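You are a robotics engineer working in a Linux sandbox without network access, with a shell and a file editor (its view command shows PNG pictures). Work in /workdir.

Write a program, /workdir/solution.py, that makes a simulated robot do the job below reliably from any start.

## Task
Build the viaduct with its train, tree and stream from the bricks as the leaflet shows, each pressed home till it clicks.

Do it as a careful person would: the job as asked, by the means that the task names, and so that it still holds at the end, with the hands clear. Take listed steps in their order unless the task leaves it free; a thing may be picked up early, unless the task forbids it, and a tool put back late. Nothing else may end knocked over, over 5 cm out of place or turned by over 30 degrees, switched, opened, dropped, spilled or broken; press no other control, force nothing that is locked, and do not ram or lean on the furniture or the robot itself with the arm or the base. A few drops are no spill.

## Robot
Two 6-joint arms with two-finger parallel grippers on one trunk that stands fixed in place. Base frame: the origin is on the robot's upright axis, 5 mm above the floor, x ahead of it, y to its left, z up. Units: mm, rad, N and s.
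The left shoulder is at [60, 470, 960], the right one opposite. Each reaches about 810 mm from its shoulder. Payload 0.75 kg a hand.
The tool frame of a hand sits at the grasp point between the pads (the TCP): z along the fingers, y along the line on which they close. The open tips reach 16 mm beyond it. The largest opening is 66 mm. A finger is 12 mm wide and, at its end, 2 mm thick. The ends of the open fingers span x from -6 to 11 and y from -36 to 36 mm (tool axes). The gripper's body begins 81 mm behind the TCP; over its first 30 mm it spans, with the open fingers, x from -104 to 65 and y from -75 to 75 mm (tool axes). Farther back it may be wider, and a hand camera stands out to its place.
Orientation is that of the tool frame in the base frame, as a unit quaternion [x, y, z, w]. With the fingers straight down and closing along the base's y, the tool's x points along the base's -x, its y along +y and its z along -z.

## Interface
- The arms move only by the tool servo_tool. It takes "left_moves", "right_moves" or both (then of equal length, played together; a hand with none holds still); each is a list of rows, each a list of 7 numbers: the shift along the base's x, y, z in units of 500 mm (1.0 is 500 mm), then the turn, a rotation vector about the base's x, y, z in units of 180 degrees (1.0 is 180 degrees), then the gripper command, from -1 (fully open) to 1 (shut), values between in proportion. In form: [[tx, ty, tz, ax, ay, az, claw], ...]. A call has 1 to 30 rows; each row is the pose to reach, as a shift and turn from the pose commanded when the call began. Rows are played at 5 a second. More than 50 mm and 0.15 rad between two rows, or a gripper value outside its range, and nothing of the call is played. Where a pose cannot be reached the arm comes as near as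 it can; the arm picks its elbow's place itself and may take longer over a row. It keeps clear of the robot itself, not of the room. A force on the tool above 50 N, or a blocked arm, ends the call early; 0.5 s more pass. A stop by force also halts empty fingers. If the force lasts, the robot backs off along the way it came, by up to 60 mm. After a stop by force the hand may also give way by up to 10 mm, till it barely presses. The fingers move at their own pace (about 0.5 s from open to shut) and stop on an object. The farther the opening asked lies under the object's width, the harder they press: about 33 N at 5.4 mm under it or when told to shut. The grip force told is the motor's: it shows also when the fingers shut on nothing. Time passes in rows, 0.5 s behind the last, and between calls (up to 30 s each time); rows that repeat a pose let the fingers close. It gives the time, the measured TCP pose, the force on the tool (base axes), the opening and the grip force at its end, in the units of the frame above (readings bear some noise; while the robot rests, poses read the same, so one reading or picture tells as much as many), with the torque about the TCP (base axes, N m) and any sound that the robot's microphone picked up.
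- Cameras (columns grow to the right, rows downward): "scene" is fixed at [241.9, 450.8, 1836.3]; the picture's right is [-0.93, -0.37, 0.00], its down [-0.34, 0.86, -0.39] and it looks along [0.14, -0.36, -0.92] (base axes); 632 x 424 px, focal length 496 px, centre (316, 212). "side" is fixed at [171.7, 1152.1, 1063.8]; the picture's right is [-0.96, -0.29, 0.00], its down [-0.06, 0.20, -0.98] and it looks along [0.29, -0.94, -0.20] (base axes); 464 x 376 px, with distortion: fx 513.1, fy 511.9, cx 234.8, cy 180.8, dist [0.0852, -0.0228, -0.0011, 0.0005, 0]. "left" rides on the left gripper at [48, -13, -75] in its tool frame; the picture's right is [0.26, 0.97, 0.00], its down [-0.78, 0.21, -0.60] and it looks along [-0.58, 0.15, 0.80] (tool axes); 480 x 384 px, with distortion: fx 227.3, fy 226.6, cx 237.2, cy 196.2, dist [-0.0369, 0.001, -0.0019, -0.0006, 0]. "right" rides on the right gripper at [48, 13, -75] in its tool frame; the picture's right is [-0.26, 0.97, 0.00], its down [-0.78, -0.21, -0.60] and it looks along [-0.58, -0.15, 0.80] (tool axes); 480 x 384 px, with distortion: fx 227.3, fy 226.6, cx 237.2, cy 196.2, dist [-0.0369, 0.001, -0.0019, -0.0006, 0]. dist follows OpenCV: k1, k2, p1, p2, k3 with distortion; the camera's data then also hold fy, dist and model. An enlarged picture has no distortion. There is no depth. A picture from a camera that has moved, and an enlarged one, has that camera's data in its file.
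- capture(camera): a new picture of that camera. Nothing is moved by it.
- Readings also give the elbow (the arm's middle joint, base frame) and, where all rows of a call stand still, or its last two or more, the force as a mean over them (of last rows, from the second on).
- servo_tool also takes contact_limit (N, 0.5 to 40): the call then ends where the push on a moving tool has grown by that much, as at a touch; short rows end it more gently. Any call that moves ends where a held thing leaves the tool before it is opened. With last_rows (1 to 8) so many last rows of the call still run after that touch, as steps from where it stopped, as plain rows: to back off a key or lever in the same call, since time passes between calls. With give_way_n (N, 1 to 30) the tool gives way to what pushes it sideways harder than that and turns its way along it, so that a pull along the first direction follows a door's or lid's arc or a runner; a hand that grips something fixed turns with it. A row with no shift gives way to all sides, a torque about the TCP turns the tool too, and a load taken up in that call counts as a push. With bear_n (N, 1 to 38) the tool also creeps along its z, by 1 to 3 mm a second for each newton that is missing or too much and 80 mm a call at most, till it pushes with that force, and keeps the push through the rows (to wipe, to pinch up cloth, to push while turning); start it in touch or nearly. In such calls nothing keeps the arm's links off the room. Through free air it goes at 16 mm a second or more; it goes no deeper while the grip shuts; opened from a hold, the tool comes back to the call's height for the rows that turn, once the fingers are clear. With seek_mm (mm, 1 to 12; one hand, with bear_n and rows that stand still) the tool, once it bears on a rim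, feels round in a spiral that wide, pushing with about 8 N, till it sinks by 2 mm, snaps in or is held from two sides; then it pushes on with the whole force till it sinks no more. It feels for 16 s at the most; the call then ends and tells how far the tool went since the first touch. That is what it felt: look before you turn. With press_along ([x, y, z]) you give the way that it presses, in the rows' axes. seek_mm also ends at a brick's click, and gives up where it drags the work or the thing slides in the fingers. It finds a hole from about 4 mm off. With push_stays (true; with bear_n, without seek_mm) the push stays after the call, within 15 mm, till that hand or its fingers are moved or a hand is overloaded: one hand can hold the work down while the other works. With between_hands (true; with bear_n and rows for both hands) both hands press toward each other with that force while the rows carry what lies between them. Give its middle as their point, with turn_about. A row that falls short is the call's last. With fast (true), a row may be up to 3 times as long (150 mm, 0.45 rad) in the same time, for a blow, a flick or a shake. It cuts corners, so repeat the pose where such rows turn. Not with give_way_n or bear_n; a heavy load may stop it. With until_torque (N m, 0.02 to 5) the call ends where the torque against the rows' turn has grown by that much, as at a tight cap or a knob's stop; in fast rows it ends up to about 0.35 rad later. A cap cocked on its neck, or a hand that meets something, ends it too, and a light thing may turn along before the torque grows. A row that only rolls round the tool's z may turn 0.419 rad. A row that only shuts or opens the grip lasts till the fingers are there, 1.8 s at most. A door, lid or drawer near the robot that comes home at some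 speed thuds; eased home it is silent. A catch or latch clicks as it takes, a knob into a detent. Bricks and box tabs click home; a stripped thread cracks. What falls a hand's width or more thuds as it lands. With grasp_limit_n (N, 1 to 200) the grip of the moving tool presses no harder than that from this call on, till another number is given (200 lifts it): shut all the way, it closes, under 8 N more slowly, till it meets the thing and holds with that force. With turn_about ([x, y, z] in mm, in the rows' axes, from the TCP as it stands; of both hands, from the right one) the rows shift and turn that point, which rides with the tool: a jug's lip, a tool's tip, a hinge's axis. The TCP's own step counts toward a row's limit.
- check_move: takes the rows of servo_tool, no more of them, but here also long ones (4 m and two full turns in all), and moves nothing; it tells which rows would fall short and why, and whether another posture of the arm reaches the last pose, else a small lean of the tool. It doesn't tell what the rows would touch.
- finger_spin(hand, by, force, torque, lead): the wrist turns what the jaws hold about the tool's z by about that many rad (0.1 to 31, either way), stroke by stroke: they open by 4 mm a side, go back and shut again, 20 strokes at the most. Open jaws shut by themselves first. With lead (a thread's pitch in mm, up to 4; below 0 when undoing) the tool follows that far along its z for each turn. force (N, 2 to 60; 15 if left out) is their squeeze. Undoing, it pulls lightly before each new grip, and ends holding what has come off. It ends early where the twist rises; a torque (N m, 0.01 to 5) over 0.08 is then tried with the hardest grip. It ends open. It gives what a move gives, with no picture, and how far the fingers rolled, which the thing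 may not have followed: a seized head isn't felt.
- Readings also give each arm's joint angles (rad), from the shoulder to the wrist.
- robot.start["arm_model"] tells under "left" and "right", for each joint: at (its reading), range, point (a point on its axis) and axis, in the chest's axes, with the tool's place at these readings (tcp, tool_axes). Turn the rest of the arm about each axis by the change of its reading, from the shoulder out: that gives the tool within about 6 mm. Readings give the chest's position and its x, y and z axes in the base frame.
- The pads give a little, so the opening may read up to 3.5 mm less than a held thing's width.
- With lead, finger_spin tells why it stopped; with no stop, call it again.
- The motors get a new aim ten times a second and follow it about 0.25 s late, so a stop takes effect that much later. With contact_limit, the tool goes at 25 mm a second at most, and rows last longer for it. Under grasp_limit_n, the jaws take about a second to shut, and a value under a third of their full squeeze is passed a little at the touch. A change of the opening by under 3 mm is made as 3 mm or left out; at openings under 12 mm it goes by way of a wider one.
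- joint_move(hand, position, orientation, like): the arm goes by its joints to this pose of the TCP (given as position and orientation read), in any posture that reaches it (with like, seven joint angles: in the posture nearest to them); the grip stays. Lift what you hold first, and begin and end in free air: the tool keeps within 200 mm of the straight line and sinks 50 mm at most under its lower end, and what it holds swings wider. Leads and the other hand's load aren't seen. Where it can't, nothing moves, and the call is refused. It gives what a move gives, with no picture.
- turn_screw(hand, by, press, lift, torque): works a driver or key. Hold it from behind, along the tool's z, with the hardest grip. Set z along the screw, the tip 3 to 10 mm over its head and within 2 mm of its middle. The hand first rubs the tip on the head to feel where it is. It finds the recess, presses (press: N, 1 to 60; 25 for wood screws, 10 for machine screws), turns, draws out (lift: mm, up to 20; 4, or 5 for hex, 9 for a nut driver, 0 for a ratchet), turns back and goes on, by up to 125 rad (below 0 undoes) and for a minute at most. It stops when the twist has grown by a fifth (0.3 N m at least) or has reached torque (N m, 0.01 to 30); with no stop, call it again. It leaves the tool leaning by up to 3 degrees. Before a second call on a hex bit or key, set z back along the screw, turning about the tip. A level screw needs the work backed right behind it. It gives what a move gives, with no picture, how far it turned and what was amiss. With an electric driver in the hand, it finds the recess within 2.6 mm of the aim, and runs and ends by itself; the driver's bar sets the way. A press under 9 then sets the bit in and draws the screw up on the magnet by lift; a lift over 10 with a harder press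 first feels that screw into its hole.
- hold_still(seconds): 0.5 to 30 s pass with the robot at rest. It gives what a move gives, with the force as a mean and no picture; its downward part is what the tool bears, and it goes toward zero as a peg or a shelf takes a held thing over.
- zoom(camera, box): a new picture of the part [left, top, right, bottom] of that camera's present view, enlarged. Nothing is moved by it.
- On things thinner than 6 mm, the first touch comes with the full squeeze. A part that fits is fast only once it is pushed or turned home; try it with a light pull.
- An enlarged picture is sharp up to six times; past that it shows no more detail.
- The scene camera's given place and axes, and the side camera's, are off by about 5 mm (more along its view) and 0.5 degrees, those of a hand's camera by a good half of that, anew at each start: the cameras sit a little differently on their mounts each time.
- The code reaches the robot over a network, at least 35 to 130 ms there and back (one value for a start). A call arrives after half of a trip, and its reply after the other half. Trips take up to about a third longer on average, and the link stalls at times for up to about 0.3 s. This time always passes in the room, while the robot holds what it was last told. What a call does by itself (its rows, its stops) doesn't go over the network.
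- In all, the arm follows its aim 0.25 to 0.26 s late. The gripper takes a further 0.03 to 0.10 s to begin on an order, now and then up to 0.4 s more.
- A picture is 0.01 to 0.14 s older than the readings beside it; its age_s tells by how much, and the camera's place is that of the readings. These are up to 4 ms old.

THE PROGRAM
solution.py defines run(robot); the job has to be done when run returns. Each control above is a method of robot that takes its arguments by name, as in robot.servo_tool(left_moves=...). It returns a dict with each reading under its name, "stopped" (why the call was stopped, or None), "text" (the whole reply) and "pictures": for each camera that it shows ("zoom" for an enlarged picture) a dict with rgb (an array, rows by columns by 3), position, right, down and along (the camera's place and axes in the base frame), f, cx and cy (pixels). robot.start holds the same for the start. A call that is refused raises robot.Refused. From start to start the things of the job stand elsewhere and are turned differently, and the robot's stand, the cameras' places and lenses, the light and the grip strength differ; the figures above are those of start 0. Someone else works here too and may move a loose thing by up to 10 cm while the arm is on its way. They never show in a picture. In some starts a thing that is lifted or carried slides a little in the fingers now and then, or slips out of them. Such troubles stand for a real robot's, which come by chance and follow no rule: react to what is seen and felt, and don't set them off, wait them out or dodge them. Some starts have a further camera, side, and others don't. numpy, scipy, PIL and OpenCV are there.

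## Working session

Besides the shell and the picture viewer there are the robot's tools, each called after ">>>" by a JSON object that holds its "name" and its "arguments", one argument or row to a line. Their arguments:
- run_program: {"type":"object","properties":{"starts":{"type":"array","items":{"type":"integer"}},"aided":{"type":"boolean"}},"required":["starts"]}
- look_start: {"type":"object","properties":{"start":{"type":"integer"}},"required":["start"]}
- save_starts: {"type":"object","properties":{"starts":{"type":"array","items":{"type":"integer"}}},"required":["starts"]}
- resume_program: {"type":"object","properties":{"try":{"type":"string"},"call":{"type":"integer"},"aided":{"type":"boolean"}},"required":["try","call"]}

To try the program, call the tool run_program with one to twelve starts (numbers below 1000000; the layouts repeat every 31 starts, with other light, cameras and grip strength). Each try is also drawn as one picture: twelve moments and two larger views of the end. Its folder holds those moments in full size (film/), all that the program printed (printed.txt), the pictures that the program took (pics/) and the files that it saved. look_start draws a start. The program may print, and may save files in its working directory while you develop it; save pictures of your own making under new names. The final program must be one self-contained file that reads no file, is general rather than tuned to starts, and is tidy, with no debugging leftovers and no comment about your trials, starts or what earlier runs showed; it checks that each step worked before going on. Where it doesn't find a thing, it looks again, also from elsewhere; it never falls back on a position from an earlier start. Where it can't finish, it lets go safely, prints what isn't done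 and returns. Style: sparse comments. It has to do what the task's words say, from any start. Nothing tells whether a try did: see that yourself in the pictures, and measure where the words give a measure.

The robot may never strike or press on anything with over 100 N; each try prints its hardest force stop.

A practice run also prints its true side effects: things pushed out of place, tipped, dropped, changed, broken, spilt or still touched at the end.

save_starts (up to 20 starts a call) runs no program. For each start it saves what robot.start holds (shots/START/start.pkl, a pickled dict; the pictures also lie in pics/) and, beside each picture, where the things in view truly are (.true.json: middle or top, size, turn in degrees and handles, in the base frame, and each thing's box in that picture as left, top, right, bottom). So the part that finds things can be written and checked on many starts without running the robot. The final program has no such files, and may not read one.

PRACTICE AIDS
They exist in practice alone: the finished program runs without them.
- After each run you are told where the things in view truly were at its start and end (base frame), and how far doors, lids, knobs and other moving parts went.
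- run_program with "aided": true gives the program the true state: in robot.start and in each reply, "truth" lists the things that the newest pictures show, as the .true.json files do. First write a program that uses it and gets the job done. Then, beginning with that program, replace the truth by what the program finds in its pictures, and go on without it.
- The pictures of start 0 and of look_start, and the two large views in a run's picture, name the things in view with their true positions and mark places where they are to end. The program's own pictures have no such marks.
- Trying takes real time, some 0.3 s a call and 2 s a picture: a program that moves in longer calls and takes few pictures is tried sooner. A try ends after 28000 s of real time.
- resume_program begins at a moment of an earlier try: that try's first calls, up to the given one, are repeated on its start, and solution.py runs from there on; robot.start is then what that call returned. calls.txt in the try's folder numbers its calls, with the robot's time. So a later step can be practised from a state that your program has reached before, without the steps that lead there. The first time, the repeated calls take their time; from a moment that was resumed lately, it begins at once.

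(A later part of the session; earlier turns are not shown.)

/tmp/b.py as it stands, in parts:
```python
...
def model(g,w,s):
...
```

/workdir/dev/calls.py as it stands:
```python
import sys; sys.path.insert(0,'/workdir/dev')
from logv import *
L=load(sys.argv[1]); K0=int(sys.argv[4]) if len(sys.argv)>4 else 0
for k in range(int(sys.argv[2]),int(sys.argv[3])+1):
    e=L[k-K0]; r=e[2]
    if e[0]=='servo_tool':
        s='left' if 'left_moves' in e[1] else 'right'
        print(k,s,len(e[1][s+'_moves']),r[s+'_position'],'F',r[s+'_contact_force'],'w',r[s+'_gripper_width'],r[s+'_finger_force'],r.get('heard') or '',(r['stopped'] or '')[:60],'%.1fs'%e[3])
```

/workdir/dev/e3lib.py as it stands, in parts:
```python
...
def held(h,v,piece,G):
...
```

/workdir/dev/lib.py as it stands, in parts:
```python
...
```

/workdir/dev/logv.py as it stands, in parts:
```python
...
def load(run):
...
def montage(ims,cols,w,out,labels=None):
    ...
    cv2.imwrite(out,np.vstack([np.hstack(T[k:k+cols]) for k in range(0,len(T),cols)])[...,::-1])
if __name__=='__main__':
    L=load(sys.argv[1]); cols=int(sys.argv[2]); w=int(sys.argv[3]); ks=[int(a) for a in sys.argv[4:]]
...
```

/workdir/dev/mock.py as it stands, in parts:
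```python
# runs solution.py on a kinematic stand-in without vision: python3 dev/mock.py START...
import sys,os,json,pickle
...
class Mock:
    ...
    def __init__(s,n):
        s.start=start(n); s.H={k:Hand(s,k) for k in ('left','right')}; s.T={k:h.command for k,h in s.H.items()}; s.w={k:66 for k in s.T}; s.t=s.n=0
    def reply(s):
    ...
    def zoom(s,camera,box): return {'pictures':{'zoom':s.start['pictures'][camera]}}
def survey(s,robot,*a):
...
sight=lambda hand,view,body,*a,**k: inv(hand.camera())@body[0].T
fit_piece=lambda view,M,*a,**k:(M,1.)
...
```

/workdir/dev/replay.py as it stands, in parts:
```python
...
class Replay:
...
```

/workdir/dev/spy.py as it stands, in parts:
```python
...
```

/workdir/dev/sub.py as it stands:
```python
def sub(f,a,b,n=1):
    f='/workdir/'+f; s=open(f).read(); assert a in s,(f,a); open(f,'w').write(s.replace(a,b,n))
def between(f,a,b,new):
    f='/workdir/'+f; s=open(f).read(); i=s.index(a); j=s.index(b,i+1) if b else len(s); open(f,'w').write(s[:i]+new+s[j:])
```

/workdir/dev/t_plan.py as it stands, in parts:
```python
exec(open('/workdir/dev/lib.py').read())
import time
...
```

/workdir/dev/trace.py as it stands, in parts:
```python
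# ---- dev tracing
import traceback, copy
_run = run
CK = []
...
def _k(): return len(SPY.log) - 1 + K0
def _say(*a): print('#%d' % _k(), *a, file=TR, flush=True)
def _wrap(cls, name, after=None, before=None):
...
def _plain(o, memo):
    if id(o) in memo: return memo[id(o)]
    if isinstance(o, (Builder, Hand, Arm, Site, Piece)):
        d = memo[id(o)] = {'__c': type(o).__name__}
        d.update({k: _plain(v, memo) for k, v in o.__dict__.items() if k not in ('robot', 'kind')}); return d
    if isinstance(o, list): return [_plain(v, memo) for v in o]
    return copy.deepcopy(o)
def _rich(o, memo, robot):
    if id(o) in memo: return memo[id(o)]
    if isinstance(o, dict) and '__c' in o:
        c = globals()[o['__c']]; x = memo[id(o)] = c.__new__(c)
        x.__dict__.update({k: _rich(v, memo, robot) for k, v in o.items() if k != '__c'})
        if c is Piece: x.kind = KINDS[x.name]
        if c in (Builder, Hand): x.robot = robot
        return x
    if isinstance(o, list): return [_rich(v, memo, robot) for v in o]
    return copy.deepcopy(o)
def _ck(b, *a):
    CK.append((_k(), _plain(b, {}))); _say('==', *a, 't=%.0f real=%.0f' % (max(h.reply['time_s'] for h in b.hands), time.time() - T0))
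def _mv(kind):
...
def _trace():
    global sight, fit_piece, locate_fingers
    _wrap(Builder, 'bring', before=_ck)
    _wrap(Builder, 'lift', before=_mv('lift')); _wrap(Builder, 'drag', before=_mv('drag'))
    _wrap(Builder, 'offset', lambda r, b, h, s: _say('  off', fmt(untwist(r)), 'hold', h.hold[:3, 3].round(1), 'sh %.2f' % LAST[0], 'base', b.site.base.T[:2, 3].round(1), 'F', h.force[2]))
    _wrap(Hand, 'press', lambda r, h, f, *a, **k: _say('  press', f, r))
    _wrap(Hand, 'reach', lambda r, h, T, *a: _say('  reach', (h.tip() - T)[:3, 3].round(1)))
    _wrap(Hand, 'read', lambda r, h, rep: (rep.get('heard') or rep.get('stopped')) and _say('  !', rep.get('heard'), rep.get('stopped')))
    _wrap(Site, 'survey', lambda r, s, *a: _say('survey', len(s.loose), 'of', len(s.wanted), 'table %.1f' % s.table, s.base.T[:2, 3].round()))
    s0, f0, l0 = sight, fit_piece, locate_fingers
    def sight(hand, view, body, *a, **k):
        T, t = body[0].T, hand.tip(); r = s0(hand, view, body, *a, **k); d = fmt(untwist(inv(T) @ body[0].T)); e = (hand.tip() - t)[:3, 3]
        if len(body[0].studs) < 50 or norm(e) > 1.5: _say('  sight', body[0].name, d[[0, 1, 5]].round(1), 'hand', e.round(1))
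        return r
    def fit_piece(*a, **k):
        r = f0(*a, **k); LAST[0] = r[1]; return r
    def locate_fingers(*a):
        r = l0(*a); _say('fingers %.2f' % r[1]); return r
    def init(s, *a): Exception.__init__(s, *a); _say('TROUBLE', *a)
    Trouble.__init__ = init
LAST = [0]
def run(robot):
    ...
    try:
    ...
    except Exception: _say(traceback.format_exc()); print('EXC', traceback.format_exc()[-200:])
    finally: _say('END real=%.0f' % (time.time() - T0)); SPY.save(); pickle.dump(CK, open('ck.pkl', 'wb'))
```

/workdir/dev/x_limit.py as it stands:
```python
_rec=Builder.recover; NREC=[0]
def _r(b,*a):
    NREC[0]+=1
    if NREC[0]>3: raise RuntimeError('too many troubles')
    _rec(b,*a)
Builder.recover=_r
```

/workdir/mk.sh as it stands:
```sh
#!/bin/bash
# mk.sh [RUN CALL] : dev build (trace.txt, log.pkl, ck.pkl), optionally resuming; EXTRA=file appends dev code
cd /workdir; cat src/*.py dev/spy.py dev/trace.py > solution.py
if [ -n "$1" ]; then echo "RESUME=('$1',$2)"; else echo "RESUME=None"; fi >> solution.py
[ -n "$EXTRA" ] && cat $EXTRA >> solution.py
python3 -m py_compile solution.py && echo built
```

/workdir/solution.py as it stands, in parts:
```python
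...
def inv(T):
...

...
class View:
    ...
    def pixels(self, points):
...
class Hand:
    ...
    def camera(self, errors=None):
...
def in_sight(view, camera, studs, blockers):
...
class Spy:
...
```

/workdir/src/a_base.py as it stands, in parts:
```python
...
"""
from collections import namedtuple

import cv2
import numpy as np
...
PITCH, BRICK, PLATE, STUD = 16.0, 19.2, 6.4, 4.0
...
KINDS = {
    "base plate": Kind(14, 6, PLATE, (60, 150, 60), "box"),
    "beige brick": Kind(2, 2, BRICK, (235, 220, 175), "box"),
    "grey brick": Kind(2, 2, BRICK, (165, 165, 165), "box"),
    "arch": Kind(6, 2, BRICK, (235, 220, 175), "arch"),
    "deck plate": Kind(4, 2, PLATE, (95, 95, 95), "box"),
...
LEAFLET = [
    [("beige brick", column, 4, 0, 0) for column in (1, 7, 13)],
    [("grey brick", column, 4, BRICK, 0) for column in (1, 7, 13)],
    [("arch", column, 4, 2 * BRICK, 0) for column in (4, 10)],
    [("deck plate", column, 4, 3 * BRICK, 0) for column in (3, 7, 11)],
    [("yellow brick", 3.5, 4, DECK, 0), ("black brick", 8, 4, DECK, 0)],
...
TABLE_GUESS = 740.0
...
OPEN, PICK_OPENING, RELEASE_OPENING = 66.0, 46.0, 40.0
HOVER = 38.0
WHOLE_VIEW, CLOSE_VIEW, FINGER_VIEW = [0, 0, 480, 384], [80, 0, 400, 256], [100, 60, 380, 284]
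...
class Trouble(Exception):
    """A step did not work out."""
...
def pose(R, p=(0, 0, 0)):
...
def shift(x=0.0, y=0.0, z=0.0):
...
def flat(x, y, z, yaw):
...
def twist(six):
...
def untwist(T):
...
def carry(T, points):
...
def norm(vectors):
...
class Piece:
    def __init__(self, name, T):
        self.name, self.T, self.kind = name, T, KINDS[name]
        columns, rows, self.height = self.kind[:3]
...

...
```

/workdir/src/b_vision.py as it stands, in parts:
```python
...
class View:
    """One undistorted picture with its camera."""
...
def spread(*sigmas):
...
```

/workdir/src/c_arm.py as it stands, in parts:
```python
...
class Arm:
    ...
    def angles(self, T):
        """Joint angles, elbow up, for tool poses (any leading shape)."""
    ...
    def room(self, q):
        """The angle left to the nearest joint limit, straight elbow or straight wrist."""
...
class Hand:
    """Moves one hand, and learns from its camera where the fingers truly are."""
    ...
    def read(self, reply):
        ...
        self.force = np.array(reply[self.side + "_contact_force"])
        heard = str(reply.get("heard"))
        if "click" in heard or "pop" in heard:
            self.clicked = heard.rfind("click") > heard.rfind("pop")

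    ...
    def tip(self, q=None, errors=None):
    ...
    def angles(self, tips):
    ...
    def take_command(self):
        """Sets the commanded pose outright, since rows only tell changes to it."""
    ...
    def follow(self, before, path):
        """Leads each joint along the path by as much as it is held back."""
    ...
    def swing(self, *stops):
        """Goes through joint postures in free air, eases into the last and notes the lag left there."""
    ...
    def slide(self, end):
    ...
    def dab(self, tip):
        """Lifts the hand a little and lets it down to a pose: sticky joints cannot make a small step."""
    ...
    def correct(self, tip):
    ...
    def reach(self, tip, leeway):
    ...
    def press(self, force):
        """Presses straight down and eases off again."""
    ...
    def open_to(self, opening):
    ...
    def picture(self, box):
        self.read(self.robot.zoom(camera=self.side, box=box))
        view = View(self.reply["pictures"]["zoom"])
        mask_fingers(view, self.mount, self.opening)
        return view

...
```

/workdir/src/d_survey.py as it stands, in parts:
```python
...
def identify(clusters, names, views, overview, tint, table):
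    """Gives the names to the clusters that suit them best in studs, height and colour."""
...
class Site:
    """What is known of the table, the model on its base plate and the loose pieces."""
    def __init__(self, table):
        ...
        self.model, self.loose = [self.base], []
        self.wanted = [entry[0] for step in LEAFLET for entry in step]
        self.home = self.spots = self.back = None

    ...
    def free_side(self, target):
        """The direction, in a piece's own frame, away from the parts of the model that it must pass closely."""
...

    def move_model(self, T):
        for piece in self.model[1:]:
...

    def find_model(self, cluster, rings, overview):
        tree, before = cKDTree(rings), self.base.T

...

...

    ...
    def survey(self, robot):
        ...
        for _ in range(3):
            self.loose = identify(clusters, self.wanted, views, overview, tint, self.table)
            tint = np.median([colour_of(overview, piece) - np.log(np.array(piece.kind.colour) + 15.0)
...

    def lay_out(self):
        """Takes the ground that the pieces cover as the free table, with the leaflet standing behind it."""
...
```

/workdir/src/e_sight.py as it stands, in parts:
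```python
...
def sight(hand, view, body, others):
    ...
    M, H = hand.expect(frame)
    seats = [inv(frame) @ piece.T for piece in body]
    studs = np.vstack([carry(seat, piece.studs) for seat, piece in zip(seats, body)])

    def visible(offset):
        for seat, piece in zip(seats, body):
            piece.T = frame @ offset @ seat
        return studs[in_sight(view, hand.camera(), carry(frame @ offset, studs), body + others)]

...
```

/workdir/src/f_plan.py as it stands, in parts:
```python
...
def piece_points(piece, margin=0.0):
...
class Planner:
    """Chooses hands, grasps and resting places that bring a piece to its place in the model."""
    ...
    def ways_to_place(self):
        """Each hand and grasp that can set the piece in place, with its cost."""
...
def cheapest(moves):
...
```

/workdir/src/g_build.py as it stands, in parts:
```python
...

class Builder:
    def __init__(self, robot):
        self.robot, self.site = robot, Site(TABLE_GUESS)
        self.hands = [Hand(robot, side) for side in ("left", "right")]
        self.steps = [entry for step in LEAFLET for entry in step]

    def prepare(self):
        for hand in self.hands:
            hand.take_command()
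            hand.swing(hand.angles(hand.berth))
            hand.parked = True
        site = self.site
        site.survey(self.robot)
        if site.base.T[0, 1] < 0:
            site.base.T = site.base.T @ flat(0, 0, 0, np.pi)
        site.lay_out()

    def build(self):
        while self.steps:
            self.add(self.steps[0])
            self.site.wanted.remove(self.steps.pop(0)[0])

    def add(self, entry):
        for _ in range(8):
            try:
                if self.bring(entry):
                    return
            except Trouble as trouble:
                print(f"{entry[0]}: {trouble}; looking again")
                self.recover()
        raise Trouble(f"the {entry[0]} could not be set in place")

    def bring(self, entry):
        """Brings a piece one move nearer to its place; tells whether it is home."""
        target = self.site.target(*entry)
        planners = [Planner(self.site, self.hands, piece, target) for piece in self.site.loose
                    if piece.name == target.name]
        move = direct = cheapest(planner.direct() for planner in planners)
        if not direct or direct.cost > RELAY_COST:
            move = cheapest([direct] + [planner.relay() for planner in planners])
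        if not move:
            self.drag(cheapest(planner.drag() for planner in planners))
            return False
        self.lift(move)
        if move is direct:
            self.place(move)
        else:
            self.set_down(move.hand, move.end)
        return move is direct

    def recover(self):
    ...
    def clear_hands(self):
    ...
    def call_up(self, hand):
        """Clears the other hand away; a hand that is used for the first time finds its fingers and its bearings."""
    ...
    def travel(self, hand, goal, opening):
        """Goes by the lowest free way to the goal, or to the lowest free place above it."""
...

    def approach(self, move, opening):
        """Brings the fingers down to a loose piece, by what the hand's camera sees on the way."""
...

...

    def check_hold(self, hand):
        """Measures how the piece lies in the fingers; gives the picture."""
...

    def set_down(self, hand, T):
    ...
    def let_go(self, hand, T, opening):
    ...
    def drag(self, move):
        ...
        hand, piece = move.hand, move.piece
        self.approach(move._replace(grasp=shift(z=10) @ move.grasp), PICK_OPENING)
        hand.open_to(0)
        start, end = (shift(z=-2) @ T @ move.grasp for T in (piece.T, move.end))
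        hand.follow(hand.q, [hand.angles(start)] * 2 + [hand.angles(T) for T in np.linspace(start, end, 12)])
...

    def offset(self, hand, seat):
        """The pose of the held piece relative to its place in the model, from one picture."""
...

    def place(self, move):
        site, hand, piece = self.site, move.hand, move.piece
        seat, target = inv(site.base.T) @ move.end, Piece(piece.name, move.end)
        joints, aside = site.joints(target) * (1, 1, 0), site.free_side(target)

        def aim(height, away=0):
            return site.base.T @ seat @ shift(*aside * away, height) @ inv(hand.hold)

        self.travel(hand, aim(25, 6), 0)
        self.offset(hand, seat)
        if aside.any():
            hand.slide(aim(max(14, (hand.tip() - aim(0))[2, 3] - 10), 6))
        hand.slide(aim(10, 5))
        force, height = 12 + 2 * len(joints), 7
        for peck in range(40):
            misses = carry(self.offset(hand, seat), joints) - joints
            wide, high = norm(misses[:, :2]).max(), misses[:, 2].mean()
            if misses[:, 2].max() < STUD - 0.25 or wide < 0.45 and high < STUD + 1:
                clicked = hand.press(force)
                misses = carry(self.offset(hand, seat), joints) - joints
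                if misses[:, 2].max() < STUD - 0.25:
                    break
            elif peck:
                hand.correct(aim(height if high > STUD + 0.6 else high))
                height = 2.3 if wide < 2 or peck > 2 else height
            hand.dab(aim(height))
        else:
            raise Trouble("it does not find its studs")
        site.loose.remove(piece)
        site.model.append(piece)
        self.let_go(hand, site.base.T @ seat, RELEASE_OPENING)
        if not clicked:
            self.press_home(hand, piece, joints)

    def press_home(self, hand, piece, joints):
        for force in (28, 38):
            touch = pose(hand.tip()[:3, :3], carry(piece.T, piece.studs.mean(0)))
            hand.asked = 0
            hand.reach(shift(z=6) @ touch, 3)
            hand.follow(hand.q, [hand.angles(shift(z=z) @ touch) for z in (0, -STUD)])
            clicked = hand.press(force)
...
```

```bash
cd /workdir && python3 - <<'EOF'
import sys; sys.path.insert(0,'dev')
from sub import *
f='src/c_arm.py'
sub(f,'''        heard = str(reply.get("heard"))
''','''        self.listen(reply)

    def listen(self, reply):
        heard = str(reply.get("heard"))
''')
sub(f,'''        self.read(self.robot.zoom(camera=self.side, box=box))
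        view = View(self.reply["pictures"]["zoom"])
''','''        reply = self.robot.zoom(camera=self.side, box=box)
        self.listen(reply)
        view = View(reply["pictures"]["zoom"])
''')
f='src/d_survey.py'
sub(f,"        self.wanted = [entry[0] for step in LEAFLET for entry in step]\n","        self.to_do = [entry for step in LEAFLET for entry in step]\n")
sub(f,"identify(clusters, self.wanted,","identify(clusters, [entry[0] for entry in self.to_do],")
sub('dev/trace.py',"len(s.wanted)","len(s.to_do)")
sub('dev/trace.py',"_say('  press', f, r)","_say('  press', f, h.clicked)")
sub('dev/trace.py',"    _wrap(Hand, 'press'","    _wrap(Builder, 'gap_under', lambda r, b, *a: _say('  gap %.2f sh %.2f' % (r, LAST[0])))\n    _wrap(Hand, 'press'")
sub('dev/mock.py',"s.n==6","s.n==5")
f='src/g_build.py'
between(f,"class Builder:","    def bring(",'''class Builder:
    def __init__(self, robot):
        self.robot, self.site = robot, Site(TABLE_GUESS)
        self.hands = [Hand(robot, side) for side in ("left", "right")]
        self.placer = None

    def prepare(self):
        for hand in self.hands:
            hand.take_command()
            hand.swing(hand.angles(hand.berth))
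            hand.parked = True
        site = self.site
        site.survey(self.robot)
        site.lay_out()
        site.base.T = min((site.base.T @ flat(0, 0, 0, turn) for turn in (0, np.pi)), key=self.effort)

    def effort(self, T):
        """How hard the model is to build on the base plate taken this way round."""
        site, total = copy(self.site), 0
        site.base = Piece(site.base.name, T)
        site.model, site.loose = [site.base], []
        for entry in site.to_do:
            target = site.target(*entry)
            way = cheapest(Planner(site, self.hands, target, target).ways_to_place())
            total += way.cost ** 2 if way else 1000
            site.model.append(target)
        return total

    def build(self):
        while self.site.to_do:
            name = self.site.to_do[0][0]
            self.persist(self.bring, f"setting the {name} in place")
            self.persist(self.press_home, f"pressing the {name} home")

    def persist(self, action, what):
        for _ in range(10):
            try:
                if action():
                    return
            except Trouble as trouble:
                print(f"While {what}: {trouble}. Looking again.")
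                self.recover()
        raise Trouble(f"{what} failed")

''')
sub(f,'''    def bring(self, entry):
        """Brings a piece one move nearer to its place; tells whether it is home."""
        target = self.site.target(*entry)
''','''    def bring(self):
        """Brings the next piece one move nearer to its place; tells whether it is there."""
        target = self.site.target(*self.site.to_do[0])
''')
sub(f,'''            self.drag(cheapest(planner.drag() for planner in planners))
            return False
        self.lift(move)
        if move is direct:
            self.place(move)
        else:
            self.set_down(move.hand, move.end)
        return move is direct
''','''            self.drag(cheapest(planner.drag() for planner in planners))
        elif self.lift(move):
            if move is direct:
                return self.place(move)
            self.set_down(move.hand, move.end)
        return False
''')
between(f,"    def approach(","    def check_hold(",'''    def approach(self, move):
        """Brings the fingers just above a loose piece by the hand's camera; tells whether the move still suits it."""
        hand, piece = move.hand, move.piece
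        self.call_up(hand)
        others = [other for other in self.site.model + self.site.loose if other is not piece]
        self.travel(hand, shift(z=HOVER) @ piece.T @ move.grasp, PICK_OPENING)
        for _ in range(3):
            before = piece.T
            sight(hand, hand.picture(CLOSE_VIEW), [piece], others)
            above = shift(z=piece.top + 8 - move.grasp[2, 3]) @ piece.T @ move.grasp
            if norm((piece.T - before)[:2, 3]) > 6 or hand.arm.room(hand.angles(piece.T @ move.grasp)) < 0.02:
                return False
            if norm((hand.tip() - above)[:2, 3]) < 6:
                break
            hand.slide(above)
        return True

    def lift(self, move):
        hand, piece = move.hand, move.piece
        if not self.approach(move):
            return False
        hand.reach(piece.T @ move.grasp, 2.5 if piece.height == BRICK else 1.2)
        hand.open_to(0)
        if not 27 < hand.opening < 34:
            hand.open_to(PICK_OPENING)
            raise Trouble("the fingers did not get hold of it")
        x, _, z, _, lean, _ = untwist(inv(hand.tip()) @ piece.T @ move.grasp)
        hand.held, hand.origin, hand.hold = piece, piece.T, twist((x, 0, z, 0, lean, 0)) @ inv(move.grasp)
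        hand.slide(shift(z=HOVER) @ hand.tip())
        return True

''')
sub(f,'''        self.approach(move._replace(grasp=shift(z=10) @ move.grasp), PICK_OPENING)
        hand.open_to(0)
''','''        if not self.approach(move):
            return
        hand.asked = 0
        hand.reach(shift(z=12) @ piece.T @ move.grasp, 3)
''')
between(f,"    def place(",None,'''    def place(self, move):
        """Pecks with the held piece until it sinks onto its studs, then presses it down and lets go."""
        site, hand, piece = self.site, move.hand, move.piece
        seat, target = inv(site.base.T) @ move.end, Piece(piece.name, move.end)
        joints, aside = site.joints(target) * (1, 1, 0), site.free_side(target)

        def aim(height, away=0.0):
            return site.base.T @ seat @ shift(*aside * away, height) @ inv(hand.hold)

        def misses():
            moved = carry(self.offset(hand, seat), joints) - joints
            return norm(moved[:, :2]).max(), moved[:, 2].max(), moved[:, 2].mean()

        self.travel(hand, aim(25, 6), 0)
        height = misses()[2]
        while height > 30:
            hand.slide(aim(height - 15, 6))
            height = min(misses()[2], height - 15)
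        hand.slide(aim(10, 5))
        misses()
        hand.clicked, goal = False, (7.5, 2)
        for peck in range(45):
            hand.dab(aim(*goal))
            wide, highest, height = misses()
            if height > 15 or hand.force[2] > 25:
                raise Trouble("something is in the way")
            if highest < STUD - 0.25 or wide < 0.45 and height < STUD + 0.7:
                hand.press(min(12 + 1.7 * len(joints), 24))
                if misses()[1] < STUD - 0.4:
                    break
            else:
                hand.correct(aim(goal[0] if height > STUD + 0.6 else height, goal[1]))
                if wide < 3 or peck > 1:
                    goal = 2.3, 0.2
        else:
            raise Trouble("it does not find its studs")
        site.add(piece, site.base.T @ seat)
        self.placer = hand
        self.let_go(hand, piece.T, RELEASE_OPENING)
        return True

    def gap_under(self, hand, piece):
        """How far a piece of the model stands proud of its place."""
        view = hand.picture(CLOSE_VIEW)
        M = sight(hand, view, self.site.model[:-1], self.site.loose + [piece]) @ piece.seat
        piece.T = self.site.base.T @ piece.seat
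        seen, share = fit_piece(view, M, piece, spread(0.3, 0.3, 2, 0.03, 0.03, 0.01), self.site.model[:-1])
        return carry(inv(M) @ seen, piece_points(piece))[:, 2].max()

    def press_home(self):
        """Presses on the newest piece with the fingertips, unless it has clicked and lies flush."""
        hand, piece = self.placer, self.site.model[-1]
        x = self.site.joints(piece)[:, 0]
        if hand.parked:
            self.call_up(hand)
            self.travel(hand, shift(z=HOVER) @ piece.T @ inv(hand.hold), RELEASE_OPENING)
        ends = [x.mean()] * 2 if np.ptp(x) < 20 else [x.min() + 8, x.max() - 8]
        for at, force in zip([x.mean()] + ends * 2, (20, 26, 26, 32, 32)):
            gap = self.gap_under(hand, piece)
            if hand.clicked and gap < 1:
                return True
            spot = np.array([min(at, piece.studs[:, 0].max() + 5), 0, piece.height + 1])
            touch = pose((piece.T @ inv(hand.hold))[:3, :3], carry(piece.T, spot))
            hand.asked = 0
            hand.reach(shift(z=11) @ touch, 3)
            hand.follow(hand.q, [hand.angles(shift(z=z) @ touch) for z in (4, 0)])
            hand.press(force)
            hand.slide(shift(z=24) @ touch)
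            hand.open_to(RELEASE_OPENING)
        return self.gap_under(hand, piece) < 1


def run(robot):
    builder = Builder(robot)
    try:
        builder.prepare()
        builder.build()
    except Trouble as trouble:
        print(f"Not finished: {trouble}. Still to add: {', '.join(entry[0] for entry in builder.site.to_do)}.")
    builder.clear_hands()
''')
sub('src/a_base.py',"from collections import namedtuple\n","from collections import namedtuple\nfrom copy import copy\n")
sub('src/a_base.py',"self.name, self.T, self.kind = name, T, KINDS[name]","self.name, self.T, self.kind, self.seat = name, T, KINDS[name], np.eye(4)")
f='src/d_survey.py'
between(f,"    def move_model(","    def find_model(",'''    def add(self, piece, T):
        piece.T, piece.seat = T, inv(self.base.T) @ T
        self.loose.remove(piece)
        self.model.append(piece)
        self.to_do = self.to_do[1:]

    def move_model(self, T):
        for piece in self.model:
            piece.T = T @ piece.seat

''')
f='src/e_sight.py'
sub(f,'''    seats = [inv(frame) @ piece.T for piece in body]
    studs = np.vstack([carry(seat, piece.studs) for seat, piece in zip(seats, body)])
''','''    studs = np.vstack([carry(piece.seat, piece.studs) for piece in body])
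''')
sub(f,'''        for seat, piece in zip(seats, body):
            piece.T = frame @ offset @ seat
''','''        for piece in body:
            piece.T = frame @ offset @ piece.seat
''')
sub(f,'''        for seat, piece in zip(seats, body):
            piece.T = frame @ seat
''','''        for piece in body:
            piece.T = frame @ piece.seat
''')
sub('dev/trace.py',"_say('==', *a,","_say('==', b.site.to_do[0][:2],")
EOF
sed -i 's/NREC\[0\]>3/NREC[0]>5/' dev/x_limit.py; EXTRA=dev/x_limit.py ./mk.sh; python3 dev/mock.py 0 3 2>&1 | tail
```

```text
built
EXC z = np.moveaxis(T[..., :3, 3] - hand * T[..., :3, 2] - self.shoulder, -1, 0)
                          ~^^^^^^^^^^^^
IndexError: too many indices for array: array is 1-dimensional, but 2 were indexed

0 sim time 0
EXC z = np.moveaxis(T[..., :3, 3] - hand * T[..., :3, 2] - self.shoulder, -1, 0)
                          ~^^^^^^^^^^^^
IndexError: too many indices for array: array is 1-dimensional, but 2 were indexed

3 sim time 0
```

```bash
cd /workdir && sed -i 's/s.T={k:h.command for/s.T={k:h.arm.tool(h.q) for/' dev/mock.py; grep -n "angles(self.command)" src/*; python3 dev/mock.py 0 3 2>&1 | tail
```

```text
TypeError: 'module' object is not callable. Did you mean: 'copy.copy(...)'?

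0 sim time 9
EXC 
  File "/workdir/solution.py", line 1107, in effort
    site, total = copy(self.site), 0
                  ~~~~^^^^^^^^^^^
TypeError: 'module' object is not callable. Did you mean: 'copy.copy(...)'?

3 sim time 7
```

```bash
cd /workdir && sed -i 's/^import traceback, copy/import traceback\nfrom copy import deepcopy/; s/copy\.deepcopy/deepcopy/' dev/trace.py; EXTRA=dev/x_limit.py ./mk.sh; python3 dev/mock.py 0 3 2>&1 | tail; cat > dev/tr.py <<'EOF'
# compact digest of a run's trace: one line per move
import sys,re
for run in sys.argv[1:]:
    print('---',run); line=''; n=0
    def flush():
        global line,n
        if n: line+=' o%d'%n; n=0
    for l in open(f'/workdir/runs/{run}/trace.txt'):
        w=l.split()
        if not l.startswith('#'): flush(); line+='\n'+l.rstrip()[:150]; continue
        if w[1]=='off': n+=1; continue
        if w[1] in('reach','fingers'): continue
        if w[1]=='sight':
            v=[float(a) for a in re.findall(r'-?\d+\.\d*',l)]
            if max(map(abs,v))>5: flush(); line+=' S(%s)'%' '.join('%.0f'%a for a in v)
            continue
        flush()
        if w[1]=='==': print(line) if line else 0; line=w[0]+' '+w[-1][5:]+'s'
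        elif w[1] in('lift','drag'): line+=' %s %s %s c%s ln%s'%(w[1],w[2][0],' '.join(w[3:w.index('cost')]).replace(' brick',''),w[w.index('cost')+1],w[w.index('lean')+1])
        elif w[1]=='press': line+=' P'+w[2][:2]
        elif w[1]=='gap': line+=' g'+w[2]
        elif w[1]=='!': line+=' !'+' '.join(a for a in w[2:] if a!='None')[:100]
        else: line+=' '+' '.join(w[1:])[:70]
    flush(); print(line)
EOF
```

```text
built
0 sim time 663
3 sim time 618
```

>>> {"name": "run_program", "arguments": {
  "starts": [3,0],
  "aided": true
}}

```text
start 3: the program ran to its end; ended at 413 s after 362 calls; force stops 0; side effects: viaduct is still touched; picture: runs/017_start3/film.png
truly, at the start (base frame, mm): green base plate middle [369.0, 164.0, 750.0], turned -90.0 degrees; beige two-by-two brick middle [483.0, 264.0, 756.0], turned 83.0 degrees; beige two-by-two brick middle [318.0, 3.0, 756.0], turned -42.0 degrees; beige two-by-two brick middle [559.0, -224.0, 756.0], turned 138.0 degrees; grey two-by-two brick middle [503.0, -7.0, 756.0], turned -98.0 degrees; grey two-by-two brick middle [281.0, -201.0, 756.0], turned -154.0 degrees; grey two-by-two brick middle [569.0, 83.0, 756.0], turned -121.0 degrees; beige two-by-six arch brick middle [566.0, -156.0, 756.0], turned 160.0 degrees; beige two-by-six arch brick middle [324.0, -111.0, 756.0], turned 74.0 degrees; dark grey two-by-four building plate middle [497.0, 340.0, 750.0], turned 84.0 degrees; dark grey two-by-four building plate middle [434.0, 349.0, 750.0], turned -102.0 degrees; dark grey two-by-four building plate middle [544.0, 246.0, 750.0], turned -126.0 degrees; black two-by-four brick middle [437.0, -31.0, 756.0], turned -81.0 degrees; yellow two-by-three brick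 middle [359.0, 345.0, 756.0], turned 157.0 degrees; red two-by-two brick middle [359.0, -251.0, 756.0], turned 58.0 degrees; red two-by-two sloped brick middle [623.0, 321.0, 756.0], turned 77.0 degrees
truly, at the end (base frame, mm): green base plate middle [401.0, 125.0, 750.0], turned -85.0 degrees; beige two-by-two brick middle [393.0, 28.0, 763.0], turned -175.0 degrees; beige two-by-two brick middle [385.0, 124.0, 763.0], turned 5.0 degrees; beige two-by-two brick middle [377.0, 219.0, 763.0], turned -85.0 degrees; grey two-by-two brick middle [385.0, 124.0, 782.0], turned 95.0 degrees; grey two-by-two brick middle [377.0, 219.0, 782.0], turned 95.0 degrees; grey two-by-two brick middle [393.0, 28.0, 782.0], turned -175.0 degrees; beige two-by-six arch brick middle [381.0, 171.0, 801.0], turned -85.0 degrees; beige two-by-six arch brick middle [389.0, 76.0, 801.0], turned 95.0 degrees; dark grey two-by-four building plate middle [390.0, 60.0, 814.0], turned -85.0 degrees; dark grey two-by-four building plate middle [435.0, 349.0, 750.0], turned -102.0 degrees; dark grey two-by-four building plate middle [544.0, 246.0, 750.0], turned -126.0 degrees; black two-by-four brick middle [437.0, -31.0, 756.0], turned -81.0 degrees; yellow two-by-three brick middle [359.0, 345.0, 756.0], turned 157.0 degrees; red two-by-two brick middle [359.0, -252.0, 756.0], turned 58.0 degrees; red two-by-two sloped brick middle [623.0, 321.0, 756.0], turned 77.0 degrees
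solution.py:834: RuntimeWarning: divide by zero encountered in scalar divide
  step = 1.2 / norm((studs - middle)[:, :2]).max()
solution.py:838: RuntimeWarning: invalid value encountered in multiply
  for yaw in np.arange(-7, 8) * step:
solution.py:841: RuntimeWarning: invalid value encountered in multiply
  votes = cv2.GaussianBlur(votes, (0, 0), 1.3, borderType=cv2.BORDER_CONSTANT) * nearness * (1 - 0.2 * abs(yaw))
While setting the arch in place: no studs where the base plate should be. Looking again.
EXC     return self._answer()
           ~~~~~~~~~~~~^^
Refused: row 5 steps farther than a row can; nothing moved

start 0: the program ran to its end; ended at 302 s after 312 calls; force stops 0; side effects: viaduct on the floor; picture: runs/017_start0/film.png
truly, at the start (base frame, mm): green base plate middle [434.0, 136.0, 743.0], turned 77.0 degrees; beige two-by-two brick middle [597.0, 312.0, 749.0], turned 100.0 degrees; beige two-by-two brick middle [429.0, -200.0, 749.0], turned 90.0 degrees; beige two-by-two brick middle [476.0, -87.0, 749.0], turned 86.0 degrees; grey two-by-two brick middle [569.0, 158.0, 749.0], turned 171.0 degrees; grey two-by-two brick middle [355.0, -3.0, 749.0], turned 140.0 degrees; grey two-by-two brick middle [585.0, 231.0, 749.0], turned -155.0 degrees; beige two-by-six arch brick middle [388.0, -116.0, 749.0], turned -102.0 degrees; beige two-by-six arch brick middle [318.0, -115.0, 749.0], turned 96.0 degrees; dark grey two-by-four building plate middle [600.0, 404.0, 743.0], turned 177.0 degrees; dark grey two-by-four building plate middle [703.0, 320.0, 743.0], turned 169.0 degrees; dark grey two-by-four building plate middle [696.0, 257.0, 743.0], turned -16.0 degrees; black two-by-four brick middle [586.0, -183.0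, 749.0], turned 53.0 degrees; yellow two-by-three brick middle [458.0, 427.0, 749.0], turned -101.0 degrees; red two-by-two brick middle [471.0, -149.0, 749.0], turned -41.0 degrees; red two-by-two sloped brick middle [696.0, 373.0, 749.0], turned -112.0 degrees
truly, at the end (base frame, mm): green base plate middle [312.0, -182.0, 743.0], turned 97.0 degrees; beige two-by-two brick middle [316.0, -85.0, 756.0], turned 7.0 degrees; beige two-by-two brick middle [328.0, -180.0, 756.0], turned 97.0 degrees; beige two-by-two brick middle [339.0, -275.0, 756.0], turned 97.0 degrees; grey two-by-two brick middle [339.0, -275.0, 775.0], turned -173.0 degrees; grey two-by-two brick middle [316.0, -85.0, 775.0], turned -173.0 degrees; grey two-by-two brick middle [328.0, -180.0, 775.0], turned -173.0 degrees; beige two-by-six arch brick middle [397.0, -294.0, 6.0], turned 82.0 degrees; beige two-by-six arch brick middle [322.0, -132.0, 794.0], turned 97.0 degrees; dark grey two-by-four building plate middle [601.0, 404.0, 743.0], turned 177.0 degrees; dark grey two-by-four building plate middle [703.0, 320.0, 743.0], turned 169.0 degrees; dark grey two-by-four building plate middle [697.0, 257.0, 743.0], turned -16.0 degrees; black two-by-four brick middle [586.0, -184.0, 749.0], turned 53.0 degrees; yellow two-by-three brick middle [458.0, 427.0, 749.0], turned -101.0 degrees; red two-by-two brick middle [471.0, -149.0, 749.0], turned -41.0 degrees; red two-by-two sloped brick middle [696.0, 373.0, 749.0], turned -112.0 degrees
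While setting the arch in place: the base plate is not where it was. Looking again.
While setting the arch in place: none is seen within reach. Looking again.
While setting the arch in place: none is seen within reach. Looking again.
While setting the arch in place: none is seen within reach. Looking again.
While setting the arch in place: none is seen within reach. Looking again.
While setting the arch in place: none is seen within reach. Looking again.
EXC ~~~~~~~~~~^^
  File "solution.py", line 1448, in _r
    if NREC[0]>5: raise RuntimeError('too many troubles')
                  ^^^^^^^^^^^^^^^^^^^^^^^^^^^^^^^^^^^^^^^
RuntimeError: too many troubles
```

```bash
cd /workdir; python3 dev/tr.py 017_start3 017_start0
```

```text
--- 017_start3
 survey 19 of 19 table 728.3 [379. 178.]
#21 17s lift l beige c0.5 ln-0 o6 !click P18 o1 g0.27
#48 80s lift l beige c0.3 ln-0 o6 !click P18 o1 g0.35
#71 128s lift r beige c7.1 ln-0
#89 165s lift l beige c0.4 ln-0 o5 !click P18 o1 g0.38
#112 217s lift l grey c3.1 ln20 o6 !click P18 o1 g0.14
#136 264s lift l grey c4.0 ln20 S(18 -1 0 0 0 0)
#138 268s lift l grey c4.1 ln-22 o6 P18 o1 g1.26 !click P20 g0.97
#166 334s lift r grey c7.0 ln-12
#176 360s lift l grey c0.3 ln-0 o4 P18 o2 !click P18 o1 g0.24
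#201 425s lift l arch c3.4 ln20 TROUBLE no studs where the base plate should be survey 13 of 13 table 728.3 [373. 182.]
#232 469s lift l arch c3.5 ln20 o8 !click P18 o1 g0.54
#259 533s lift r arch c7.2 ln-12
#270 567s lift l arch c0.3 ln-0 o7 !click P18 o1 g0.67
#295 624s lift l deck plate c0.4 ln-0 o18 !click P24 o1 g3.16 P20 g3.45 P26 g3.20 P26 g3.42 Traceback (most recent call last):
  File "solution.py", line 1441, in run
    else: _run(SPY)
          ~~~~^^^^^
  File "solution.py", line 1351, in run
    builder.build()
    ~~~~~~~~~~~~~^^
  File "solution.py", line 1121, in build
    self.persist(self.press_home, f"pressing the {name} home")
    ~~~~~~~~~~~~^^^^^^^^^^^^^^^^^^^^^^^^^^^^^^^^^^^^^^^^^^^^^^
  File "solution.py", line 1126, in persist
    if action():
       ~~~~~~^^
  File "solution.py", line 1341, in press_home
    hand.press(force)
    ~~~~~~~~~~^^^^^^^
  File "solution.py", line 1385, in g
    r = f(self, *a, **k)
  File "solution.py", line 574, in press
    self.send([self.command - give * force * part for part in (0.4, 0.8, 1, 1, 0)])
    ~~~~~~~~~^^^^^^^^^^^^^^^^^^^^^^^^^^^^^^^^^^^^^^^^^^^^^^^^^^^^^^^^^^^^^^^^^^^^^^
  File "solution.py", line 484, in send
    self.read(self.robot.servo_tool(**{self.side + "_moves": rows}))
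              ~~~~~~~~~~~~~~~~~~~~~^^^^^^^^^^^^^^^^^^^^^^^^^^^^^^^^
  File "solution.py", line 1365, in call
    t = time.time(); r = getattr(s.robot, name)(**kw); s.log.append((name, kw, s.pack(r), time.time() - t)); return r
                         ~~~~~~~~~~~~~~~~~~~~~~^^^^^^
           ~~~~~~~~~~~~^^
Refused: row 5 steps farther than a row can; nothing moved
 END real=821
--- 017_start0
 survey 19 of 19 table 731.3 [431. 134.]
#19 20s lift l beige c0.5 ln-0 o8 P18 o1 g0.65 !click P20 g0.52
#56 117s lift r beige c8.4 ln-0
#70 149s lift l beige c2.1 ln-12 o4 !click P18 o1 g1.11 P20 g0.90
#97 213s lift r beige c5.4 ln-22 o4 !click P18 o1 g0.70
#116 256s lift l grey c0.7 ln-0 o11 !click P18 o1 g0.56
#149 343s lift l grey c1.5 ln10 o6 !click P18 o1 g0.87
#172 384s lift l grey c3.5 ln-12 o10 !click P18 o1 g0.38
#202 459s lift l arch c3.7 ln-22 o12 !click P18 TROUBLE the base plate is not where it was !thud, thud survey 11 of 13 table 731.3 [ 310. -187.]
#256 587s TROUBLE none is seen within reach survey 11 of 13 table 731.3 [ 310. -187.]
#270 597s TROUBLE none is seen within reach survey 11 of 13 table 731.3 [ 310. -187.]
#284 608s TROUBLE none is seen within reach survey 11 of 13 table 731.3 [ 310. -187.]
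#298 618s TROUBLE none is seen within reach survey 11 of 13 table 731.3 [ 310. -187.]
#312 628s TROUBLE none is seen within reach Traceback (most recent call last):
  File "solution.py", line 1126, in persist
    if action():
       ~~~~~~^^
  File "solution.py", line 1385, in g
    r = f(self, *a, **k)
  File "solution.py", line 1142, in bring
    self.drag(cheapest(planner.drag() for planner in planners))
    ~~~~~~~~~^^^^^^^^^^^^^^^^^^^^^^^^^^^^^^^^^^^^^^^^^^^^^^^^^^
  File "solution.py", line 1385, in g
    r = f(self, *a, **k)
  File "solution.py", line 1258, in drag
    raise Trouble("none is seen within reach")
<run_path>.Trouble: none is seen within reach

During handling of the above exception, another exception occurred:

Traceback (most recent call last):
  File "solution.py", line 1441, in run
    else: _run(SPY)
          ~~~~^^^^^
  File "solution.py", line 1351, in run
    builder.build()
    ~~~~~~~~~~~~~^^
  File "solution.py", line 1120, in build
    self.persist(self.bring, f"setting the {name} in place")
    ~~~~~~~~~~~~^^^^^^^^^^^^^^^^^^^^^^^^^^^^^^^^^^^^^^^^^^^^
  File "solution.py", line 1130, in persist
    self.recover()
    ~~~~~~~~~~~~^^
  File "solution.py", line 1448, in _r
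    if NREC[0]>5: raise RuntimeError('too many troubles')
                  ^^^^^^^^^^^^^^^^^^^^^^^^^^^^^^^^^^^^^^^
RuntimeError: too many troubles
 END real=628
```

```bash
cd /workdir && grep -A45 "^#295 ==" runs/017_start3/trace.txt | sed 's/  */ /g' | cut -c1-120 | tail -22 | head -18; python3 dev/calls.py 017_start3 336 362; python3 dev/logv.py 017_start3 3 480 208 241 342 && cp pics/m.png pics/m1.png; grep -B4 -m1 TROUBLE runs/017_start0/trace.txt | sed 's/  */ /g'; grep -m1 TROUBLE runs/017_start3/trace.txt
```

```text
#337 press 24 True
#338 off [-0.24 -0.73 1.48 0.4 0.23 -0.33] hold [0.4 0.2 1.4] sh 1.00 base [411. 138.1] F 10.1
#341 gap 3.16 sh 0.99
#342 reach [ 0.1 -1.1 1.8]
#344 press 20 True
#347 gap 3.45 sh 0.99
#348 reach [-0. -0.6 -0.6]
#350 press 26 True
#353 gap 3.20 sh 0.98
#354 reach [-1.2 0.2 -0.6]
#356 press 26 True
#359 gap 3.42 sh 0.98
#360 reach [ 0.4 -0.6 -0.5]
#361 Traceback (most recent call last):
 File "solution.py", line 1441, in run
 else: _run(SPY)
 ~~~~^^^^^
 File "solution.py", line 1351, in run
337 left 5 [387.4, 53.4, 827.7] F [-2.7, 2.0, 10.1] w 30.7 32.1 click  9.1s
339 left 1 [386.4, 54.3, 820.6] F [-2.6, 1.4, 0.8] w 40.0 0.5   4.5s
340 left 3 [387.1, 52.6, 861.7] F [2.8, -4.2, -2.0] w 39.6 0.0   2.4s
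342 left 3 [389.3, 52.7, 843.8] F [0.6, -1.2, 2.9] w 0.0 25.0   1.1s
343 left 2 [389.7, 52.7, 833.8] F [0.7, -0.1, 6.0] w 0.0 24.8   1.4s
344 left 5 [389.8, 52.8, 833.8] F [-2.4, 3.3, 7.0] w 0.0 25.1   7.0s
345 left 3 [389.1, 54.4, 853.2] F [1.0, -1.1, -3.5] w 0.0 25.4   2.8s
346 left 1 [389.1, 54.4, 853.5] F [1.2, -1.2, -3.1] w 40.0 0.0   0.8s
348 left 3 [388.0, 69.7, 841.1] F [5.4, -5.7, -1.4] w 0.0 25.1   1.2s
349 left 2 [389.2, 69.7, 833.9] F [-1.0, -0.2, 4.7] w 0.0 24.9   1.6s
350 left 5 [389.2, 69.7, 833.9] F [-4.7, 4.5, 8.4] w 0.0 25.0   6.1s
351 left 3 [387.8, 71.9, 852.2] F [0.2, -0.6, -4.3] w 0.0 24.5   2.8s
352 left 1 [388.1, 71.6, 853.3] F [1.8, -2.0, -2.8] w 40.0 0.1   0.9s
354 left 3 [389.3, 38.4, 841.4] F [-4.2, 5.3, 0.3] w 0.0 25.4   1.1s
355 left 2 [391.4, 36.2, 834.0] F [0.5, -0.7, 3.8] w 0.0 25.3   1.5s
356 left 5 [391.4, 36.2, 833.9] F [-0.5, 2.1, 4.8] w 0.0 24.6   6.0s
357 left 3 [390.6, 37.7, 853.6] F [0.4, -0.3, -3.6] w 0.0 25.2   2.4s
358 left 1 [391.0, 37.2, 855.4] F [1.3, -2.3, -2.4] w 40.0 0.0   0.8s
360 left 3 [388.0, 69.9, 841.1] F [4.8, -5.9, -1.8] w 0.0 24.7   1.1s
361 left 2 [388.6, 69.8, 834.0] F [0.7, -1.1, 4.7] w 0.0 25.4   1.5s
#231 off [-0.84 -0.28 4.51 0.01 -0.29 0.21] hold [-4.9 0.5 10.6] sh 0.99 base [436.9 130.9] F 14.0
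#233 off [-0.03 0.13 3.08 0.08 -0.32 -0.11] hold [-4.9 0.5 10.6] sh 0.99 base [436.7 129.8] F 8.7
#234 ! click None
#234 press 18.8 True
#235 TROUBLE the base plate is not where it was
#208 TROUBLE no studs where the base plate should beTraceback (most recent call last):
  File "/workdir/dev/calls.py", line 5, in <module>
    e=L[k-K0]; r=e[2]
      ~^^^^^^
IndexError: list index out of range
Traceback (most recent call last):
  File "/workdir/dev/logv.py", line 16, in <module>
    montage([pic(L[k])['rgb'] for k in ks],cols,w,'/workdir/pics/m.png',ks)
             ~~~^^^^^^
  File "/workdir/dev/logv.py", line 5, in pic
    p=e[2]['pictures']; key=key or list(p)[0]; p=dict(p[key]); p['rgb']=cv2.imdecode(p['rgb'],1)[...,::-1].copy(); return p
                                   ~~~~~~~^^^
IndexError: list index out of range
```

```bash
cd /workdir && python3 - <<'EOF'
import sys; sys.path.insert(0,'dev')
from sub import *
sub('dev/trace.py',"    _wrap(Hand, 'press'","    _wrap(Hand, 'picture', before=lambda h, box: B and PK.update({_k() + 1: _plain(B[0], {})}))\n    _wrap(Site, 'survey', before=lambda *a: B and PK.update({_k() + 1: _plain(B[0], {})}))\n    _wrap(Hand, 'press'")
sub('dev/trace.py',"CK = []\n","CK, PK, B = [], {}, []\n")
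sub('dev/trace.py',"    CK.append(","    B[:] = [b]; CK.append(")
sub('dev/trace.py',"pickle.dump(CK, open('ck.pkl', 'wb'))","pickle.dump(CK, open('ck.pkl', 'wb')); pickle.dump((K0, PK), open('pk.pkl', 'wb'))")
EOF
cat > /tmp/rp.py <<'EOF'
import os
exec(open('/workdir/dev/lib.py').read()); from replay import *
exec(compile(open('/workdir/solution.py').read(),'/workdir/solution.py','exec')); os.chdir('/tmp/mock')
runname=sys.argv[1]; L=load(runname); C=pickle.load(open(f'/workdir/runs/{runname}/ck.pkl','rb')); TR=open('/dev/null','w'); T0=0; _trace()
for K0,s in C:
    r=Replay(L); r.k=K0; SPY=Spy(r); b=_rich(s,{},SPY)
    try:
        if b.bring(): b.press_home()
    except (Done,Trouble) as e: print(K0,r.k,e)
pickle.dump((0,PK),open(f'/workdir/runs/{runname}/pk.pkl','wb'))
EOF
./mk.sh; python3 /tmp/rp.py 017_start3 2>/dev/null & python3 /tmp/rp.py 017_start0 2>/dev/null; wait
cat > dev/st.py <<'EOF'
# exec me: state(run,k) -> builder, hand, view as they were at picture k; draw(view,hand,pieces)
exec(open('/workdir/dev/lib.py').read()); from replay import *
from copy import deepcopy
_s=open('/workdir/dev/trace.py').read(); exec(_s[_s.index('def _rich'):_s.index('def _ck')])
_cache={}
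def opened(run):
    if run not in _cache: _cache[run]=(load(run),)+pickle.load(open(f'/workdir/runs/{run}/pk.pkl','rb'))
    return _cache[run]
def state(run,k):
    L,K0,PK=opened(run); r=Replay(L); r.k=k-K0-1; b=_rich(PK[k],{},r); e=L[k-K0]
    if e[1]['camera']=='scene': return b,None,View(pic(e))
    h=[h for h in b.hands if h.side==e[1]['camera']][0]
    return b,h,h.picture(0)
def draw(view,camera,pieces,im=None,s=2):
    im=cv2.resize(view.rgb,None,fx=s,fy=s,interpolation=cv2.INTER_CUBIC) if im is None else im
    for p in pieces:
        P=carry(p.T,p.studs); ok=in_sight(view,camera,P,pieces)
        for u in view.pixels(carry(inv(camera),P[ok])): cv2.circle(im,tuple(int(a) for a in (u+.5)*s),3,(255,0,255),-1)
    return im
if __name__=='__main__' and len(sys.argv)>3 and sys.argv[0].endswith('st.py'):
    ims=[]; w=int(sys.argv[1]); lab=[]
    for a in sys.argv[2:]:
        if 'start' in a: run=a; continue
        b,h,v=state(run,int(a)); lab.append(a)
        if h and h.held: h.held.T=h.tip()@h.hold
        ims.append(draw(v,h.camera() if h else v.T,b.site.model+b.site.loose))
    montage(ims,min(len(ims),max(1,1500//w)),w,'/workdir/pics/m.png',lab)
EOF
python3 dev/st.py 500 017_start3 208 243 338 341 017_start0 233 235
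```

```text
built
202 235 the base plate is not where it was
256 256 none is seen within reach
270 270 none is seen within reach
284 284 none is seen within reach
298 298 none is seen within reach
312 312 none is seen within reach
201 208 no studs where the base plate should be
295 361 Traceback (most recent call last):
  File "/workdir/dev/st.py", line 24, in <module>
    b,h,v=state(run,int(a)); lab.append(a)
          ~~~~~^^^^^^^^^^^^
  File "/workdir/dev/st.py", line 10, in state
    L,K0,PK=opened(run); r=Replay(L); r.k=k-K0-1; b=_rich(PK[k],{},r); e=L[k-K0]
                                                          ~~^^^
KeyError: 243
```

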